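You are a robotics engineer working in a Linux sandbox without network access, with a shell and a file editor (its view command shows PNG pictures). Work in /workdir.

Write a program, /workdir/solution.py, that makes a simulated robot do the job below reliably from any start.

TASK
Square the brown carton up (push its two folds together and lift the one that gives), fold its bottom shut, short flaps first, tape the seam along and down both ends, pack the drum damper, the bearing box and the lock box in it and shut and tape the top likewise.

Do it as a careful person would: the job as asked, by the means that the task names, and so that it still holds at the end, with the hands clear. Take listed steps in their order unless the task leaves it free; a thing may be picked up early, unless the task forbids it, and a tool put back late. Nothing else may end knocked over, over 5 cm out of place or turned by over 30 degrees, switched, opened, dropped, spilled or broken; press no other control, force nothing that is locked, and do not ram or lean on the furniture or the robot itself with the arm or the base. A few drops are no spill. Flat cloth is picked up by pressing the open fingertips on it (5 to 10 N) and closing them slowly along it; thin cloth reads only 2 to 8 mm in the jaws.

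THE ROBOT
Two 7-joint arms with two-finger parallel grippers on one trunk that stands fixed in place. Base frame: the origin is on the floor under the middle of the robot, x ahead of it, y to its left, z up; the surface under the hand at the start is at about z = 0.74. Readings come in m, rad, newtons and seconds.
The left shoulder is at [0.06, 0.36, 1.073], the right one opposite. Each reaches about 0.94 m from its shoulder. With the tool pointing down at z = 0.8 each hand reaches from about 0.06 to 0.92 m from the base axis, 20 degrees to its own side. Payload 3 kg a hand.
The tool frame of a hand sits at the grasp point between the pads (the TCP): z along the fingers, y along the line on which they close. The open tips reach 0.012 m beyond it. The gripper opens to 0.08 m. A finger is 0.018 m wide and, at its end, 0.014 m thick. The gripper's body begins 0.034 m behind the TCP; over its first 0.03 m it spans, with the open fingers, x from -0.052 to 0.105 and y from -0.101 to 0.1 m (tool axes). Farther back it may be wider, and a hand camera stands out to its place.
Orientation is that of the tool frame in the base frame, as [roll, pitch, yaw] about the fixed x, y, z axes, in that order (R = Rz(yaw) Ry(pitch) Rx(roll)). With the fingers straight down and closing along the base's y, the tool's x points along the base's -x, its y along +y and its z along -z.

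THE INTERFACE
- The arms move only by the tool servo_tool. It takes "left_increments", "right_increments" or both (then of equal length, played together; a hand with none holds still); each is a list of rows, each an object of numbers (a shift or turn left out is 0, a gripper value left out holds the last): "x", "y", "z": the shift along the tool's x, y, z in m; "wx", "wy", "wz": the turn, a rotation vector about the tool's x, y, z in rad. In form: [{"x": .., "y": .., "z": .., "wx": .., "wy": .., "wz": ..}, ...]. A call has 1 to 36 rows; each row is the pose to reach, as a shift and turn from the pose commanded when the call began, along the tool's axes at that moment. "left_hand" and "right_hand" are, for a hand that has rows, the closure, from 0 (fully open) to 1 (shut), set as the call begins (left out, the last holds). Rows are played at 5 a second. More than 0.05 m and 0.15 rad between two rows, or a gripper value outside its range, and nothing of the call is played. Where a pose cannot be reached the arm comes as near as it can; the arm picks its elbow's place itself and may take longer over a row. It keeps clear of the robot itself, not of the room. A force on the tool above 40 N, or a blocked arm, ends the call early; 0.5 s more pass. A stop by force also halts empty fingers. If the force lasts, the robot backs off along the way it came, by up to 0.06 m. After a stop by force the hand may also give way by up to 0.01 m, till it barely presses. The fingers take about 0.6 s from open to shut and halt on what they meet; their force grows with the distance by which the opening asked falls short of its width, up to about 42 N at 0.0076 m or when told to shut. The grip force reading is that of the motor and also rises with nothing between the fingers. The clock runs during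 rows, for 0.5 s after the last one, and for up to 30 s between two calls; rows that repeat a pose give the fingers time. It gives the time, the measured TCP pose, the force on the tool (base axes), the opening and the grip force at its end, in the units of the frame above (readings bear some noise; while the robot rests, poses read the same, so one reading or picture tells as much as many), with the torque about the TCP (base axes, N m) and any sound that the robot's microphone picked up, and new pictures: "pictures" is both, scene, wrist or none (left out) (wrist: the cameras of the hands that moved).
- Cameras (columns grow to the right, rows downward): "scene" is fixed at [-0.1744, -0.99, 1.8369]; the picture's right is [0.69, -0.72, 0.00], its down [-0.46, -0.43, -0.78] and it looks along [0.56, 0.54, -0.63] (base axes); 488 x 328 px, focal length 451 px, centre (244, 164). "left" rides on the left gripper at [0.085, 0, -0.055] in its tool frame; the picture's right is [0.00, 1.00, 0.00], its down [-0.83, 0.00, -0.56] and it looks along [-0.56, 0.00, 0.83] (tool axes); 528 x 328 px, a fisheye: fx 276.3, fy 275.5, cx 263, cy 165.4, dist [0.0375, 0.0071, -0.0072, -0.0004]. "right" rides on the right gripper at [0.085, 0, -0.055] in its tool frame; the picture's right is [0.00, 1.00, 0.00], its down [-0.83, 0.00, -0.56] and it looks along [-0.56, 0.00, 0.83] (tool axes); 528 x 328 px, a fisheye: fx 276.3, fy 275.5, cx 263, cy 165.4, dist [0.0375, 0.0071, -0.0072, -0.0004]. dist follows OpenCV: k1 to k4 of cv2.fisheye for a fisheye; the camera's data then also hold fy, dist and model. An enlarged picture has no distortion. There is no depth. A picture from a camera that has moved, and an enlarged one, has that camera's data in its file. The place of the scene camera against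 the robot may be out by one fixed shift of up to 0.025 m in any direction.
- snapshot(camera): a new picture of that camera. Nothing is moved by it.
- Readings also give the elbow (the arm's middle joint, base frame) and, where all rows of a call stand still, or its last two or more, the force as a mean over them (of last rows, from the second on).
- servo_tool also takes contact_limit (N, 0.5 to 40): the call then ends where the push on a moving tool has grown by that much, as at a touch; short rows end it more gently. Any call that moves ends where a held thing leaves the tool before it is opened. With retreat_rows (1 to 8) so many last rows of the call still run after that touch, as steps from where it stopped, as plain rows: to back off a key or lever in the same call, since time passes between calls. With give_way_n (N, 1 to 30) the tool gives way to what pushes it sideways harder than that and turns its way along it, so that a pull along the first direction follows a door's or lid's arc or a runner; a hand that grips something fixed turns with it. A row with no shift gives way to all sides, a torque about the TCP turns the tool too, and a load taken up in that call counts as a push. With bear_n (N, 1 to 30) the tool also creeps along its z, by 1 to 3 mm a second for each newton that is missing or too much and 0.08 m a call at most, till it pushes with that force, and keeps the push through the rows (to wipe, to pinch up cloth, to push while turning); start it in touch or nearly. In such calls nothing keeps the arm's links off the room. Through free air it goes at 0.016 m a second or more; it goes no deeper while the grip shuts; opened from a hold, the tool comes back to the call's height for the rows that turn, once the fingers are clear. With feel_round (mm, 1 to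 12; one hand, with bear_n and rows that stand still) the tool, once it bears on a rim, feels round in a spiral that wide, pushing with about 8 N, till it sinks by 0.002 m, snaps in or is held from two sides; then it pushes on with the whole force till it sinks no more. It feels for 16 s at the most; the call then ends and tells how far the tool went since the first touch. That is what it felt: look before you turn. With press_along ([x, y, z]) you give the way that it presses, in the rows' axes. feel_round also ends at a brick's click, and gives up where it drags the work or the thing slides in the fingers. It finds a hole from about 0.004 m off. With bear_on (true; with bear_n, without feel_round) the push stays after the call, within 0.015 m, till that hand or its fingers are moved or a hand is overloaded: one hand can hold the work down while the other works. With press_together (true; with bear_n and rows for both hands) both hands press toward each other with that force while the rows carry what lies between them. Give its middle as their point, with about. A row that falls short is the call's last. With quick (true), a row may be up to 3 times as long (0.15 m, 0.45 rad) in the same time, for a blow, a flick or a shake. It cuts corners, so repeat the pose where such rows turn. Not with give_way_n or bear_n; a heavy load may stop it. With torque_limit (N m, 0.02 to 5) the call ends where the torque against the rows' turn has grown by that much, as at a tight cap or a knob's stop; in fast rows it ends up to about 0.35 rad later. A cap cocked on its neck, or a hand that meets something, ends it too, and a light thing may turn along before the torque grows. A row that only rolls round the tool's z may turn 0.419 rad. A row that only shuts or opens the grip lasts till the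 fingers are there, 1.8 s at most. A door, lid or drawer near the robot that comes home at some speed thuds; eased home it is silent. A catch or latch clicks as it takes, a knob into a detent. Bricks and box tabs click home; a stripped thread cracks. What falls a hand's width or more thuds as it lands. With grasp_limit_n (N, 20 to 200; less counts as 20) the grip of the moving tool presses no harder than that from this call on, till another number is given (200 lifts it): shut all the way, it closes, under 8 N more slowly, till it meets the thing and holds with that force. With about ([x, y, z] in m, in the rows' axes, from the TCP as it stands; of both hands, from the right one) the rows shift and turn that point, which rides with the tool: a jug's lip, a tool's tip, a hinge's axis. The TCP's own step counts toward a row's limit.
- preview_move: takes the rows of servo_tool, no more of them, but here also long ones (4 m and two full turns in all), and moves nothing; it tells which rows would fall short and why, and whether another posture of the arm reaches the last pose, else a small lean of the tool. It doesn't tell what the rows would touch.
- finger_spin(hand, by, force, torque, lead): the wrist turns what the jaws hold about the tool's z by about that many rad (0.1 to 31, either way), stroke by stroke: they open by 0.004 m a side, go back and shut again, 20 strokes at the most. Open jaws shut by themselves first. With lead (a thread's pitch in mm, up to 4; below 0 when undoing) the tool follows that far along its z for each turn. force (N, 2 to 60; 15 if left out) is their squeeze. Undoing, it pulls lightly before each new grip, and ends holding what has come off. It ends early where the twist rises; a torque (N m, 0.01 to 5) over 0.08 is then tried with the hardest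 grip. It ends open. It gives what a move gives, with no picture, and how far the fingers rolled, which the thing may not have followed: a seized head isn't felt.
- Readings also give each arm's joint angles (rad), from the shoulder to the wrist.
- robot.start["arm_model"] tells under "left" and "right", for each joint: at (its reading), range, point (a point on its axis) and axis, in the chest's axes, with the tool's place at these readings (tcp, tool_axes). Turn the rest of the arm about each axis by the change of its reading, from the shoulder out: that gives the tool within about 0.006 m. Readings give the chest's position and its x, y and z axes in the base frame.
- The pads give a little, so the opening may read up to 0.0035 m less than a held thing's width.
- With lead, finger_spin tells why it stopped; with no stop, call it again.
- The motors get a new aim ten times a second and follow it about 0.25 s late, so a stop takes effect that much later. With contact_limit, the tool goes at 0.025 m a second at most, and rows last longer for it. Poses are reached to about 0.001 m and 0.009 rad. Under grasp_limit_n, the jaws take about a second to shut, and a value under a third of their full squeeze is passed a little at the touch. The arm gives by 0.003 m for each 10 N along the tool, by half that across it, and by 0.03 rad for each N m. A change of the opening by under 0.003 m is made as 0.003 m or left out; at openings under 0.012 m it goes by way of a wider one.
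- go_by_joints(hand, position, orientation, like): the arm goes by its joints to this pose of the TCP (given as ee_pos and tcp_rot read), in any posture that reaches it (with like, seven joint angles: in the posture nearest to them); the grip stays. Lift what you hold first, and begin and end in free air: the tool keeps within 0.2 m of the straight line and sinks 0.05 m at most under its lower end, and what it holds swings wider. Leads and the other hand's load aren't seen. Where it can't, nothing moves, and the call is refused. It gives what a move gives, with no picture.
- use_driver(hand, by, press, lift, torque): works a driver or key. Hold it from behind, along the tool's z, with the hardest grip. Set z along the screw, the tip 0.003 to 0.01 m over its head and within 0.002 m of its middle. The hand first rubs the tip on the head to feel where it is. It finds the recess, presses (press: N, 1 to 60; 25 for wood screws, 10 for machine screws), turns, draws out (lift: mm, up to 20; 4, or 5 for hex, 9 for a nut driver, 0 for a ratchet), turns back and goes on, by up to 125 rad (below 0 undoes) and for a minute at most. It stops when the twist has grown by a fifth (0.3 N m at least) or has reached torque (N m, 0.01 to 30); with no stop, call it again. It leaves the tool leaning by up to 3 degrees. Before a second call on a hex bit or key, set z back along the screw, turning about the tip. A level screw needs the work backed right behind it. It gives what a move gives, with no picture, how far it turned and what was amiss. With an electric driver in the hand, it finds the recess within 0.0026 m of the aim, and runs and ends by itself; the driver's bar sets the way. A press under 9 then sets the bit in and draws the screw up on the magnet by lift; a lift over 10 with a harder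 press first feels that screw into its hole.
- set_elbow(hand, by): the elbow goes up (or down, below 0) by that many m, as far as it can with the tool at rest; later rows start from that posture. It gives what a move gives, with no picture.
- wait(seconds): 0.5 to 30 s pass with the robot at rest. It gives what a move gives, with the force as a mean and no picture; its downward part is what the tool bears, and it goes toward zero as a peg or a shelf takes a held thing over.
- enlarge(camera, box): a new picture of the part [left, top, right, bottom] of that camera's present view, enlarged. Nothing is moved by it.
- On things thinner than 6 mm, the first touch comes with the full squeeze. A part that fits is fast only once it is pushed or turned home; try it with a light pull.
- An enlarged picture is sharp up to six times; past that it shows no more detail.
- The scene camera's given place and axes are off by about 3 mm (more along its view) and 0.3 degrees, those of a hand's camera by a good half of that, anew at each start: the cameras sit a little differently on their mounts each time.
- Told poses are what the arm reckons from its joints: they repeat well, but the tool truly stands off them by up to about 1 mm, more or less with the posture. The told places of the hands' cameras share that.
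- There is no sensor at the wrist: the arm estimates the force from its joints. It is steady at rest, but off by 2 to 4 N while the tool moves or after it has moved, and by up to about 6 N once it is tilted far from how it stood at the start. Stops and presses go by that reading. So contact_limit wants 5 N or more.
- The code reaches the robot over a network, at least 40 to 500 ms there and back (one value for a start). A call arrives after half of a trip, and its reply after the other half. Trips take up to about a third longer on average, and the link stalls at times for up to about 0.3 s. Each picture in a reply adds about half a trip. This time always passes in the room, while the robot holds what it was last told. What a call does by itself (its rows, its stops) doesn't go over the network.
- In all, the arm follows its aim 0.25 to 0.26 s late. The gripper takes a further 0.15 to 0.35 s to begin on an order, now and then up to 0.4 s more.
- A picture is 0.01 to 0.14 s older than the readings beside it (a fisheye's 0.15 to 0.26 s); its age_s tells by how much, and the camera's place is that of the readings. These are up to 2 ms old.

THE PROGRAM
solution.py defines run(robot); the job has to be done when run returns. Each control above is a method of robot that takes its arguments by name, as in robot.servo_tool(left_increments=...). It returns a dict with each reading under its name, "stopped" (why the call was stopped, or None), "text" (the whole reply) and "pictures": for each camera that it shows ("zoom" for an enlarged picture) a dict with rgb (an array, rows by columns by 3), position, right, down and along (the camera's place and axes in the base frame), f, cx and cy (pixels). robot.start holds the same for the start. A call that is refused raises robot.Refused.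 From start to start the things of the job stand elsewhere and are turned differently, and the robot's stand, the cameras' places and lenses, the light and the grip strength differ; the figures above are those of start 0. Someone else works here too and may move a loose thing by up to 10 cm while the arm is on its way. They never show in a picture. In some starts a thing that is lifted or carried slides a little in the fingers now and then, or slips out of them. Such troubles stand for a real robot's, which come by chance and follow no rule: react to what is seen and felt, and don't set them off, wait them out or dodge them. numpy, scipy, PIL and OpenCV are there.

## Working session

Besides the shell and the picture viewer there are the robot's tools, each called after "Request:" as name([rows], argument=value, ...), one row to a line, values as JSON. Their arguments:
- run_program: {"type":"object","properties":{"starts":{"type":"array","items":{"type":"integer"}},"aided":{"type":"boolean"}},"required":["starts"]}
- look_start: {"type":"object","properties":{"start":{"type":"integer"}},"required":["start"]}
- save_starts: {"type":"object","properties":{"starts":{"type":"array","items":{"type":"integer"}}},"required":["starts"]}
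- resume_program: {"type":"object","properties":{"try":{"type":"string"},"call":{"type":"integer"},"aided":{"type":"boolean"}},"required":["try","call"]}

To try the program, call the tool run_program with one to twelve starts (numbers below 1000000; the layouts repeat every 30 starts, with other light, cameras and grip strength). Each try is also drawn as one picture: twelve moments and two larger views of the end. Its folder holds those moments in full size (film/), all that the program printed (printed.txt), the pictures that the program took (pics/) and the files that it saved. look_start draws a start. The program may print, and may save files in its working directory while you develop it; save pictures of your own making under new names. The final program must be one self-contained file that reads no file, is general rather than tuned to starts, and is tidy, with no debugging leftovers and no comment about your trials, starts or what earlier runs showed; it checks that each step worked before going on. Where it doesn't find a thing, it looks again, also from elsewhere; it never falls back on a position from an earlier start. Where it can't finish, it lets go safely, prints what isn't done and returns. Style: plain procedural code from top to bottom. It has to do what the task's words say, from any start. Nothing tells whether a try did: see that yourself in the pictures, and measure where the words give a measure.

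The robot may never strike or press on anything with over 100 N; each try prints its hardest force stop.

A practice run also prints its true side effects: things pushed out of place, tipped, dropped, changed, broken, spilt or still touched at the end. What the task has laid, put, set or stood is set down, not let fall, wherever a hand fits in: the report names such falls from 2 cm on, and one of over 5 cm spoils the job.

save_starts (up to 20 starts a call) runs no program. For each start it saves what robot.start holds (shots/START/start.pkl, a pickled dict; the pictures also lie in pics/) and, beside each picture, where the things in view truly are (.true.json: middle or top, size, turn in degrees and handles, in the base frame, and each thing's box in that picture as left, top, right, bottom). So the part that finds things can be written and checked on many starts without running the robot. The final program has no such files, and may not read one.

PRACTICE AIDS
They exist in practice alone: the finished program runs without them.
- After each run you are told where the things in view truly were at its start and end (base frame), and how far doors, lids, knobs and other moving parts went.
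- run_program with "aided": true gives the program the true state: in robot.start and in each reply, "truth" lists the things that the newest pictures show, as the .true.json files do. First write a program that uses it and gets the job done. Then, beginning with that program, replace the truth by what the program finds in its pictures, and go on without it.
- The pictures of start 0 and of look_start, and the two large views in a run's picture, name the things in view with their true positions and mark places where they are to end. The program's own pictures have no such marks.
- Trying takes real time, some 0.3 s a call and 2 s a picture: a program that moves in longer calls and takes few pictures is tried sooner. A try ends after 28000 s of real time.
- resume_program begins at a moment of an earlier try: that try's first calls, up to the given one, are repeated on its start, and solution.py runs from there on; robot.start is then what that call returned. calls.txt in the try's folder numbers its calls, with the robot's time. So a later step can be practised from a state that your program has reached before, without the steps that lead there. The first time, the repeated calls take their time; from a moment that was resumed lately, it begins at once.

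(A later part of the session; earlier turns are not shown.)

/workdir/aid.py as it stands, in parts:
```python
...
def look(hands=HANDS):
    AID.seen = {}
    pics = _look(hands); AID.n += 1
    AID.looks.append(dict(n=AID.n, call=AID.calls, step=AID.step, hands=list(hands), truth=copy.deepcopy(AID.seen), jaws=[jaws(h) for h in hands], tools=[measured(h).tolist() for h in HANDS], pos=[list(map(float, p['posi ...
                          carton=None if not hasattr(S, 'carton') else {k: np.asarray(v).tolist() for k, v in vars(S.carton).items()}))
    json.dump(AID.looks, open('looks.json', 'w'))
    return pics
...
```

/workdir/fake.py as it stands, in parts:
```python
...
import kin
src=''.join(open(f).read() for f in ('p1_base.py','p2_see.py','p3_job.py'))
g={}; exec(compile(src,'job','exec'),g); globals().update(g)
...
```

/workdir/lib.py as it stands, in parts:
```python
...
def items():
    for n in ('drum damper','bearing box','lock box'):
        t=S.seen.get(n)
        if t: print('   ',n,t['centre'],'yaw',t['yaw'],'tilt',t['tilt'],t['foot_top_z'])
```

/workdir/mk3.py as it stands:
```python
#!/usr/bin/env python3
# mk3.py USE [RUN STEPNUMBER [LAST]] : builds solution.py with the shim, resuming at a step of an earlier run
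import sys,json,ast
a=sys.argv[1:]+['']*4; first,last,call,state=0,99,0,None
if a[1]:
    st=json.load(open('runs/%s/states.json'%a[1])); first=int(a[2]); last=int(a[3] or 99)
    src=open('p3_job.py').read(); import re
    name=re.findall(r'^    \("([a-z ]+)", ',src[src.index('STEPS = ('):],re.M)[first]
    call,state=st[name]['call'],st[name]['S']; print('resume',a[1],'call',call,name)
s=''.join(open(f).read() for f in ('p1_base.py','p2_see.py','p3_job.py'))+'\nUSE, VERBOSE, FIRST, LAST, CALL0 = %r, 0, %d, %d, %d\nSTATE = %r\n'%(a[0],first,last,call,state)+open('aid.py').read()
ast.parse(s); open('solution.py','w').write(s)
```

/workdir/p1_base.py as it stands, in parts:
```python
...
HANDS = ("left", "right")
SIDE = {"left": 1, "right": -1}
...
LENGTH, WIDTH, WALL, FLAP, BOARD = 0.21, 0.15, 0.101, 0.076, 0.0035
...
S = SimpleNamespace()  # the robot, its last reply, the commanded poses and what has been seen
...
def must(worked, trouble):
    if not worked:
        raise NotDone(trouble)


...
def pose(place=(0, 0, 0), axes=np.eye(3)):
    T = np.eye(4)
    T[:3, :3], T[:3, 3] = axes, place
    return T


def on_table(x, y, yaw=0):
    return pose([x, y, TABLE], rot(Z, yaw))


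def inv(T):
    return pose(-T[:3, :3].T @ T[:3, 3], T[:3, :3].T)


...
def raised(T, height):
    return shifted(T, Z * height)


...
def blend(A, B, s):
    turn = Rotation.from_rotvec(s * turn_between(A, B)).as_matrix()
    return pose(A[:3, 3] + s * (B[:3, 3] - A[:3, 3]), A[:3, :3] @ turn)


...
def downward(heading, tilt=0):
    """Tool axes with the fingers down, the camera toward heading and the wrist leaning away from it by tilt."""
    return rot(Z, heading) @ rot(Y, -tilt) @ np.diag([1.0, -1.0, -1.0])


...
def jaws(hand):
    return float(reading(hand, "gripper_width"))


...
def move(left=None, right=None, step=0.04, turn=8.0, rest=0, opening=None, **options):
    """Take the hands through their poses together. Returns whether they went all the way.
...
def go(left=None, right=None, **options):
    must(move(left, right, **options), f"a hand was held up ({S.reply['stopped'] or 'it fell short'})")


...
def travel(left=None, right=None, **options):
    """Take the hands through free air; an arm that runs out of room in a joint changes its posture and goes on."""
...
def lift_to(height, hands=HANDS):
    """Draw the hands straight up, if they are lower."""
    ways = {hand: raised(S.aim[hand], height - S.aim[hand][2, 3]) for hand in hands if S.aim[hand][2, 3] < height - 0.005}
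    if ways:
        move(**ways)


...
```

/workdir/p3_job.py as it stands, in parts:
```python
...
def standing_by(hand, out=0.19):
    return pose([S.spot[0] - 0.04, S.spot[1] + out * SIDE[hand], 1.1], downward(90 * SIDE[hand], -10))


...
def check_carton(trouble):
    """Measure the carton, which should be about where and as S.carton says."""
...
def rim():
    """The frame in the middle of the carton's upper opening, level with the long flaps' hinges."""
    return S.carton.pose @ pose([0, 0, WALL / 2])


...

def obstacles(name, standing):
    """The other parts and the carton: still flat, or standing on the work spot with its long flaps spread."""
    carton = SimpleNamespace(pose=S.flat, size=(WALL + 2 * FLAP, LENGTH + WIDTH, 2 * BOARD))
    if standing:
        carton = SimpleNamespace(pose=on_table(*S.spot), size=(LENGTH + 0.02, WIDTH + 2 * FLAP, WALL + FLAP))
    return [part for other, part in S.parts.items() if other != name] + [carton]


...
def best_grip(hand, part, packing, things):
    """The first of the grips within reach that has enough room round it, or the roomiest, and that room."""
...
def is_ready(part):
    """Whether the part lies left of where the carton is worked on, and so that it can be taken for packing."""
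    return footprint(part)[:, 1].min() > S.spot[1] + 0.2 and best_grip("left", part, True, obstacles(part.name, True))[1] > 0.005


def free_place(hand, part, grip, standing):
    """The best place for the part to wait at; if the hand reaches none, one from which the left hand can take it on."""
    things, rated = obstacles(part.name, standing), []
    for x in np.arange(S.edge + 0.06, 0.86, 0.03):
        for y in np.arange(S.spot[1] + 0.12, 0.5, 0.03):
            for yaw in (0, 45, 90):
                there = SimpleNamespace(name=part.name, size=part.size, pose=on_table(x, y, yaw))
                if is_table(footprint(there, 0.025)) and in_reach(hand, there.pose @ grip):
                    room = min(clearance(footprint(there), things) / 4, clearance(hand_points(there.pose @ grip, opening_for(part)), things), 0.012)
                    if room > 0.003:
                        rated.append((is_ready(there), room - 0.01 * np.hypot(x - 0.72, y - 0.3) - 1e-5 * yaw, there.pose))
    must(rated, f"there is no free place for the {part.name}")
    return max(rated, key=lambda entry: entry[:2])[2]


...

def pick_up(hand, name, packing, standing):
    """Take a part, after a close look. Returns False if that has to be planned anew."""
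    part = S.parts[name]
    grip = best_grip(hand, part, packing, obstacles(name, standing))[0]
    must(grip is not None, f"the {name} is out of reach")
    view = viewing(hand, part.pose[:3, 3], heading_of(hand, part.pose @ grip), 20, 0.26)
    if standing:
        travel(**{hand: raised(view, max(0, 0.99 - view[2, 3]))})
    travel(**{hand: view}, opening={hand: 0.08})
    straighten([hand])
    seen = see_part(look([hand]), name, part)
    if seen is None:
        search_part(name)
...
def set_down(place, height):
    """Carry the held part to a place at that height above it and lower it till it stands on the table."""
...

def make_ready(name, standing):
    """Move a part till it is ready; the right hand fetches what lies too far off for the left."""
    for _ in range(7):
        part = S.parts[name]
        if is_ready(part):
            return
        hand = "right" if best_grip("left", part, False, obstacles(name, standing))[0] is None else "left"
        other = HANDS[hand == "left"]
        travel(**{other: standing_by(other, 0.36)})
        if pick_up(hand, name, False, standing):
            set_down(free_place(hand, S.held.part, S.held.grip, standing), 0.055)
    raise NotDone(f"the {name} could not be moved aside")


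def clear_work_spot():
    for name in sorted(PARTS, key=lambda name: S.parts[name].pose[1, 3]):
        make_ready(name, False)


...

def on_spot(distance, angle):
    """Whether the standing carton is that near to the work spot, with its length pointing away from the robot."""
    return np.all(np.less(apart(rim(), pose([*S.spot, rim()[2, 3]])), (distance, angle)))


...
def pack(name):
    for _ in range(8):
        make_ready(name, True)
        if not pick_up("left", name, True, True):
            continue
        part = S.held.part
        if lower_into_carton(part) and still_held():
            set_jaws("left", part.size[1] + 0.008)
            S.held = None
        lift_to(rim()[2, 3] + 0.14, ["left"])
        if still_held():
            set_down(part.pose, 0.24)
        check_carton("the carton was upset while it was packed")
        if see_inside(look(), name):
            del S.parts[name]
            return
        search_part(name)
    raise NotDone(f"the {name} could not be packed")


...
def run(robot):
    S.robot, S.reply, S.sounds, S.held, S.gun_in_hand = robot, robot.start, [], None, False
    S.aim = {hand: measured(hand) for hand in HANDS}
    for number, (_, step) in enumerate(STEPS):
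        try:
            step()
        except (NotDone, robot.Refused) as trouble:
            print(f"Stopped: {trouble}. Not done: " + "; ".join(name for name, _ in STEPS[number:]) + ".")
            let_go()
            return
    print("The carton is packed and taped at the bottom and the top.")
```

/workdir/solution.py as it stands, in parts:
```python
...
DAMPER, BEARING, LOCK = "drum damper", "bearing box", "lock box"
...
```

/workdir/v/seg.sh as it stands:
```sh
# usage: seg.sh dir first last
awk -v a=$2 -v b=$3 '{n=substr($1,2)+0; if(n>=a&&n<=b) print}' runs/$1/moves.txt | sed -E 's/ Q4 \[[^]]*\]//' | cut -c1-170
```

```bash
cd /workdir; bash v/seg.sh 079_start130 93 99 | cut -c1-110; echo; bash v/seg.sh 079_start130 114 124 | cut -c1-110; echo; bash v/seg.sh 079_start131 106 112 | cut -c1-110; echo; for s in 120 122 123 124 125 126 127 128 129 130 131 132; do echo -n "$s: "; grep -E "press_short_flaps:|fold_long_flap:1049" runs/079_start$s/moves.txt | sed -n '3,5p' | sed -E 's/.* ([lr]) \[[^]]*, ([0-9.]+)\] F(\[[^]]*\]).*/\1 \2 \3/' | tr '\n' ' '; echo; done
```

```text
#93 t176 press_short_flaps:997 r [0.6548, -0.1191, 1.0275] F[0.0, -1.0, -0.0] w0.0800
#94 t177 press_short_flaps:998 r [0.6551, -0.1194, 0.9727] F[0.0, -0.0, 0.0] w0.0800
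#95 t180 press_short_flaps:999 r [0.6553, -0.1191, 0.9286] F[1.0, -0.0, 3.0] w0.0798
#96 t181 fold_long_flap:1047 l [0.6581, 0.0431, 1.0562] F[-0.0, 1.0, 0.0] w0.0640
#97 t182 fold_long_flap:1048 l [0.6592, 0.0238, 1.0105] F[-0.0, -2.0, 1.0] w0.0640
#98 t189 fold_long_flap:1049 l [0.6594, -0.0384, 0.9361] F[-1.0, 6.0, 6.0] w0.0640
#99 t190 lift_to:249 r [0.6549, -0.1194, 1.0469] F[-0.0, 0.0, -1.0] w0.0800

#114 t222 press_short_flaps:997 r [0.6561, -0.1636, 1.0294] F[-0.0, -0.0, 0.0] w0.0800
#115 t224 press_short_flaps:998 r [0.6564, -0.1628, 0.9745] F[1.0, -0.0, -0.0] w0.0800
#116 t226 press_short_flaps:999 r [0.6559, -0.1622, 0.9297] F[-0.0, -1.0, 1.0] w0.0800
#117 t228 fold_long_flap:1047 l [0.6502, 0.0037, 1.0571] F[-1.0, -2.0, 1.0] w0.0640
#118 t229 fold_long_flap:1048 l [0.6501, -0.016, 1.01] F[-0.0, -2.0, 2.0] w0.0640
#119 t235 fold_long_flap:1049 l [0.654, -0.0859, 0.9389] F[-2.0, -1.0, 9.0] w0.0643
#120 t236 lift_to:249 r [0.6558, -0.1632, 1.048] F[0.0, 0.0, 0.0] w0.0800
#121 t238 fold_long_flap:1047 r [0.7086, -0.2394, 1.0579] F[-1.0, -1.0, -1.0] w0.0640
#122 t239 fold_long_flap:1048 r [0.7085, -0.2177, 1.0123] F[0.0, -2.0, -0.0] w0.0640
#123 t246 fold_long_flap:1049 r [0.7061, -0.1534, 0.9391] F[-1.0, 0.0, 4.0] w0.0638
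#124 t247 fold_long_flaps:1071 l [0.6513, -0.0458, 0.9807] F[-1.0, -2.0, 2.0] w0.0640

#106 t244 press_short_flaps:997 r [0.6542, -0.1002, 1.0284] F[0.0, -0.0, 1.0] w0.0800
#107 t246 press_short_flaps:998 r [0.6541, -0.1004, 0.9729] F[-1.0, 1.0, 1.0] w0.0800
#108 t248 press_short_flaps:999 r [0.6539, -0.1005, 0.9285] F[-1.0, 0.0, 2.0] w0.0800
#109 t250 fold_long_flap:1047 l [0.6541, 0.0646, 1.0555] F[-2.0, -1.0, 2.0] w0.0640
#110 t252 fold_long_flap:1048 l [0.6531, 0.0437, 1.0106] F[-1.0, -0.0, 2.0] w0.0640
#111 t259 fold_long_flap:1049 l [0.6544, -0.019, 0.9338] F[-3.0, 4.0, 4.0] w0.0640
#112 t260 lift_to:249 r [0.6546, -0.1, 1.0468] F[0.0, 0.0, -0.0] w0.0800

120: r 0.9286 [0.0, 1.0, 3.0] l 0.9384 [-1.0, 0.0, 9.0] r 0.9369 [0.0, 0.0, 6.0] 
122: r 0.9285 [-0.0, -0.0, 2.0] l 0.9387 [-1.0, -0.0, 7.0] r 0.937 [-3.0, 2.0, 6.0] 
123: r 0.9278 [-2.0, 2.0, 2.0] l 0.9392 [-0.0, -1.0, 7.0] r 0.9365 [-3.0, 1.0, 4.0] 
124: r 0.9293 [2.0, 0.0, 1.0] l 0.939 [0.0, 2.0, 4.0] r 0.9361 [-0.0, -1.0, 4.0] 
125: r 0.9286 [-0.0, 1.0, 3.0] l 0.9391 [-1.0, 2.0, 8.0] r 0.9366 [-2.0, 2.0, 2.0] 
126: r 0.9285 [-0.0, -0.0, 3.0] l 0.9374 [2.0, -0.0, 10.0] r 0.937 [-5.0, -3.0, 4.0] 
127: r 0.9291 [-0.0, -0.0, 2.0] l 0.9394 [0.0, -1.0, 9.0] r 0.9371 [0.0, 1.0, 4.0] 
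128: r 0.9289 [-0.0, 0.0, 4.0] l 0.9387 [4.0, -0.0, 11.0] r 0.937 [3.0, 0.0, 9.0] 
129: r 0.9294 [2.0, 0.0, 3.0] l 0.9381 [3.0, -2.0, 6.0] r 0.9369 [2.0, -1.0, 5.0] 
130: r 0.9286 [1.0, -0.0, 3.0] l 0.9361 [-1.0, 6.0, 6.0] r 0.9462 [-3.0, -8.0, 21.0] 
131: r 0.9285 [-1.0, 0.0, 2.0] l 0.9338 [-3.0, 4.0, 4.0] r 0.9464 [-5.0, -5.0, 22.0] 
132: r 0.9286 [0.0, -0.0, 2.0] l 0.9391 [-1.0, 1.0, 10.0] r 0.9363 [-2.0, -3.0, 3.0] 
```

```bash
cd /workdir; cp p3_job.py v/p3_079.py; python3 - <<'E'
def sub(f, a, b, n=1):
    s=open(f).read(); assert s.count(a)==n, (f, a[:50], s.count(a)); open(f,'w').write(s.replace(a,b))
P='p3_job.py'
sub(P,'''def obstacles(name, standing):
    """The other parts and the carton: still flat, or standing on the work spot with its long flaps spread."""
    carton = SimpleNamespace(pose=S.flat, size=(WALL + 2 * FLAP, LENGTH + WIDTH, 2 * BOARD))
    if standing:
        carton = SimpleNamespace(pose=on_table(*S.spot), size=(LENGTH + 0.02, WIDTH + 2 * FLAP, WALL + FLAP))
    return [part for other, part in S.parts.items() if other != name] + [carton]
''','''def spread_carton(place):
    """The box round the carton when it stands at that place with its long flaps spread."""
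    return SimpleNamespace(pose=on_table(*place), size=(LENGTH + 0.02, WIDTH + 2 * FLAP, WALL + FLAP))


def obstacles(name, carton=None):
    """The other parts, and the carton as given or else as it is."""
    flat = SimpleNamespace(pose=S.flat, size=(WALL + 2 * FLAP, LENGTH + WIDTH, 2 * BOARD))
    carton = carton or (spread_carton(rim()[:2, 3]) if S.carton else flat)
    return [part for other, part in S.parts.items() if other != name] + [carton]
''')
sub(P,'''best_grip("left", part, True, obstacles(part.name, True))[1] > 0.005''','''best_grip("left", part, True, things)[1] > 0.005''')
sub(P,'''and so that it can be taken for packing."""
''','''and so that it can be taken for packing."""
    things = obstacles(part.name, spread_carton(S.spot))
''')
sub(P,'def free_place(hand, part, grip, standing):','def free_place(hand, part, grip):')
sub(P,'obstacles(part.name, standing), []','obstacles(part.name), []')
sub(P,'def pick_up(hand, name, packing, standing):','def pick_up(hand, name, packing):')
sub(P,'obstacles(name, standing))[0]\n    must','obstacles(name))[0]\n    must')
sub(P,'''    if standing:
        travel(**{hand: raised(view''','''    if S.carton:
        travel(**{hand: raised(view''')
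sub(P,'''def make_ready(name, standing):
    """Move a part till it is ready; the right hand fetches what lies too far off for the left."""
    for _ in range(7):
        part = S.parts[name]
        if is_ready(part):
            return
        hand = "right" if best_grip("left", part, False, obstacles(name, standing))[0] is None else "left"
        other = HANDS[hand == "left"]
        travel(**{other: standing_by(other, 0.36)})
        if pick_up(hand, name, False, standing):
            set_down(free_place(hand, S.held.part, S.held.grip, standing), 0.055)
''','''def make_ready(name):
    """Move a part till it is ready. The right hand fetches what lies too far off for the left.

    The open carton is slid out of the way of a part that has fallen close to it.
    """
    for _ in range(7):
        part = S.parts[name]
        if is_ready(part):
            return
        if S.carton and on_spot(0.08, 45) and best_grip("left", part, False, [spread_carton(rim()[:2, 3])])[1] < 0.01:
            slide_open_carton(-0.16)
        hand = "right" if best_grip("left", part, False, obstacles(name))[0] is None else "left"
        other = HANDS[hand == "left"]
        travel(**{other: standing_by(other, 0.36)})
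        if pick_up(hand, name, False):
            set_down(free_place(hand, S.held.part, S.held.grip), 0.055)
''')
sub(P,'make_ready(name, False)','make_ready(name)')
sub(P,'''        make_ready(name, True)
        if not pick_up("left", name, True, True):''','''        make_ready(name)
        if not on_spot(0.03, 8):
            slide_open_carton(0)
        if not pick_up("left", name, True):''')
sub(P,'''def on_spot(distance, angle):''','''def slide_open_carton(aside):
    """Pinch both upright short flaps and slide the open carton to the work spot, or that far to the left of it."""
    def pinch(frames):
        return {hand: [T @ pose([-SIDE[hand] * (LENGTH + BOARD) / 2, 0.045 * SIDE[hand], 0.058], downward(90 * SIDE[hand], -8)) for T in frames]
                for hand in HANDS}

    start, goal = rim(), pose([S.spot[0], S.spot[1] + aside, rim()[2, 3]])
    lift_to(1.0)
    travel(**{hand: way[0] for hand, way in pinch([raised(start, 0.07)]).items()}, opening={hand: 0.04 for hand in HANDS})
    go(**pinch([start]), step=0.02)
    move(opening={hand: 0 for hand in HANDS}, rest=4)
    must(all(0.001 < jaws(hand) < 0.008 for hand in HANDS), "the fingers missed the short flaps")
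    go(**pinch([raised(blend(start, goal, s), 0.001) for s in np.linspace(0, 1, 6)] + [goal]), step=0.015, turn=4, rest=1)
    move(opening={hand: 0.04 for hand in HANDS}, rest=4)
    go(**pinch([raised(goal, 0.07)]))
    S.carton.pose = goal @ inv(start) @ S.carton.pose
    check_carton("the open carton was upset while it was slid")


def on_spot(distance, angle):''')
sub(P,'''S.robot, S.reply, S.sounds, S.held, S.gun_in_hand = robot, robot.start, [], None, False''','''S.robot, S.reply, S.sounds, S.carton, S.held, S.gun_in_hand = robot, robot.start, [], None, None, False''')
sub('aid.py',"None if not hasattr(S, 'carton') else","None if not getattr(S, 'carton', None) else")
E
grep -n "standing\b" p3_job.py | cut -c1-140; cat fake.py | head -40
```

```text
425:    """Whether the standing carton is that near to the work spot, with its length pointing away from the robot."""
960:    ("standing it bottom up", lambda: carry_carton([0, -0.01, 0], 90, "the carton did not come to stand bottom up")),
import sys,json,copy,numpy as np
from kin import fk,ik,M
import kin
src=''.join(open(f).read() for f in ('p1_base.py','p2_see.py','p3_job.py'))
g={}; exec(compile(src,'job','exec'),g); globals().update(g)
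LO,HI=np.array(M['left']['range']).T
def follow(h,q,B,null=None):
    A=fk(h,q); d,a=apart(A,B); n=max(1,int(np.ceil(max(d/0.02,a/4))))
    for j in range(n):
        T=blend(A,B,(j+1)/n)
        for k in range(3):
            C,P,W=fk(h,q,True)
            e=np.r_[T[:3,3]-C[:3,3],0.3*Rotation.from_matrix(T[:3,:3]@C[:3,:3].T).as_rotvec()]
            J=np.vstack([np.cross(W,C[:3,3]-P).T,0.3*W.T])
            free=np.ones(7)
            for r in range(2):
                Jp=(J*free).T@np.linalg.inv((J*free)@J.T+1e-5*np.eye(6)); dq=Jp@e
                hit=(q+dq<LO)|(q+dq>HI)
                if not hit.any(): break
                free[hit]=0
            if null is not None: dq+=(np.eye(7)-Jp@J)@null(q)
            q=np.clip(q+dq*min(1,0.3/max(abs(dq).max(),1e-9)),LO,HI)
    return q
import os; TRACE=os.environ.get('TRACE')
class Fake:
    class Refused(Exception): pass
    def __init__(s):
        s.q={h:np.array(M[h]['at']) for h in HANDS}; s.cmd={h:fk(h,s.q[h]) for h in HANDS}; s.w={h:0.08 for h in HANDS}; s.t=0; s.start=s.reply(); s.worst={}
    def reply(s):
        r=dict(stopped=None,text='heard: '+('rip snap' if getattr(s,'cut',0) else 'rip rip'),time=s.t)
        for h in HANDS:
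            T=s.cmd[h]; r.update({h+'_ee_pos':T[:3,3],h+'_tcp_rot':Rotation.from_matrix(T[:3,:3]).as_euler('xyz'),h+'_contact_force':np.array([0,10*SIDE[h],0]),h+'_gripper_width':s.w[h],h+'_gripper_force':30,h+'_joint angles':s.q[h]})
        return r
    def servo_tool(s,**k):
        fr=sys._getframe(1)
        while fr.f_code.co_name in ('move','play','go','travel','roll','set_jaws','lift_to'): fr=fr.f_back
        s.cut=fr.f_code.co_name=='lay_tape' and 'lean' in fr.f_locals
        where='%s:%d'%(fr.f_code.co_name,fr.f_lineno-OFF); n=0
        for h in HANDS:
            if h+'_hand' in k:
```

```bash
cd /workdir; for s in 120 122 123 124 125 126 127 128 129 130 132; do echo -n "$s: "; sed -n '/== packing the bearing/,/== packing the lock/p' runs/079_start$s/moves.txt | grep "lower_into_carton" | awk 'NR%2==0' | sed -E 's/.* l \[([^]]*)\] F(\[[^]]*\]) w([0-9.]*)(.{0,16}).*/\1 \2 \3 \4/' | tr '\n' ';'; grep "inside.*bearing" runs/079_start$s/seen.txt | sed -E 's/.*True \(//' | cut -c1-40; done
```

```text
120: 0.7097, -0.0723, 0.8725 [-0.0, 1.0, -2.0] 0.0558 ;[0.059, 0.013, -0.083], 91.0, 0) seen Tr
122: 0.7079, -0.066, 0.8727 [-0.0, -0.0, -1.0] 0.0556 ;[0.062, 0.011, -0.083], 88.0, 0) seen Tr
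123: 0.7299, -0.0676, 0.8156 [-1.0, 1.0, 3.0] 0.0559 ;[0.061, 0.011, -0.083], -90.0, 0) seen T
124: 0.7097, -0.0706, 0.8161 [-1.0, 2.0, 5.0] 0.0556 ;[0.058, 0.012, -0.084], -179.0, 0) seen 
125: 0.7094, -0.0706, 0.816 [0.0, 0.0, 6.0] 0.0560 ;[0.057, 0.008, -0.083], 87.0, 1) seen Tr
126: 0.7112, -0.0641, 0.8719 [1.0, -0.0, -2.0] 0.0557 ;[0.064, 0.011, -0.083], 88.0, 0) seen Tr
127: 0.7058, -0.0707, 0.8721 [-3.0, 2.0, -2.0] 0.0559 ;   inside #265 bearing box False ([0.03,
[0.059, 0.016, -0.083], 1.0, 1) seen Tru
128: 0.7084, -0.0686, 0.8154 [2.0, 2.0, 6.0] 0.0559 ;[0.062, 0.012, -0.083], -91.0, 0) seen T
129: 0.7136, -0.0684, 0.8151 [-1.0, 1.0, 4.0] 0.0559 ;[0.058, 0.017, -0.084], 1.0, 0) seen Tru
130: 0.7051, -0.0676, 0.8727 [-1.0, -1.0, 1.0] 0.0559 ;[0.06, 0.015, -0.084], 91.0, 0) seen Tru
132: 0.713, -0.0708, 0.8723 [-1.0, 1.0, -1.0] 0.0560 ;[0.056, 0.012, -0.084], 88.0, 0) seen Tr
```

```bash
cd /workdir; cat > plant.py <<'E'

_pack = pack
def pack(name):
    key = int(abs(S.robot.start['left_ee_pos'][0]) * 1e4)
    if name == LOCK and key % 2:
        print('planting the lock box under the flap')
        make_ready(name); slide_open_carton(-0.16)
        while not pick_up('left', name, False): pass
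        set_down(on_table(S.spot[0] + 0.02 * (key % 5 - 2), S.spot[1] + 0.135, 20 * (key % 3)), 0.055)
        slide_open_carton(0)
    _pack(name)
E
python3 mk3.py all; cat plant.py >> solution.py; python3 -c "import ast;ast.parse(open('solution.py').read())"
```

```text
(no output)
```

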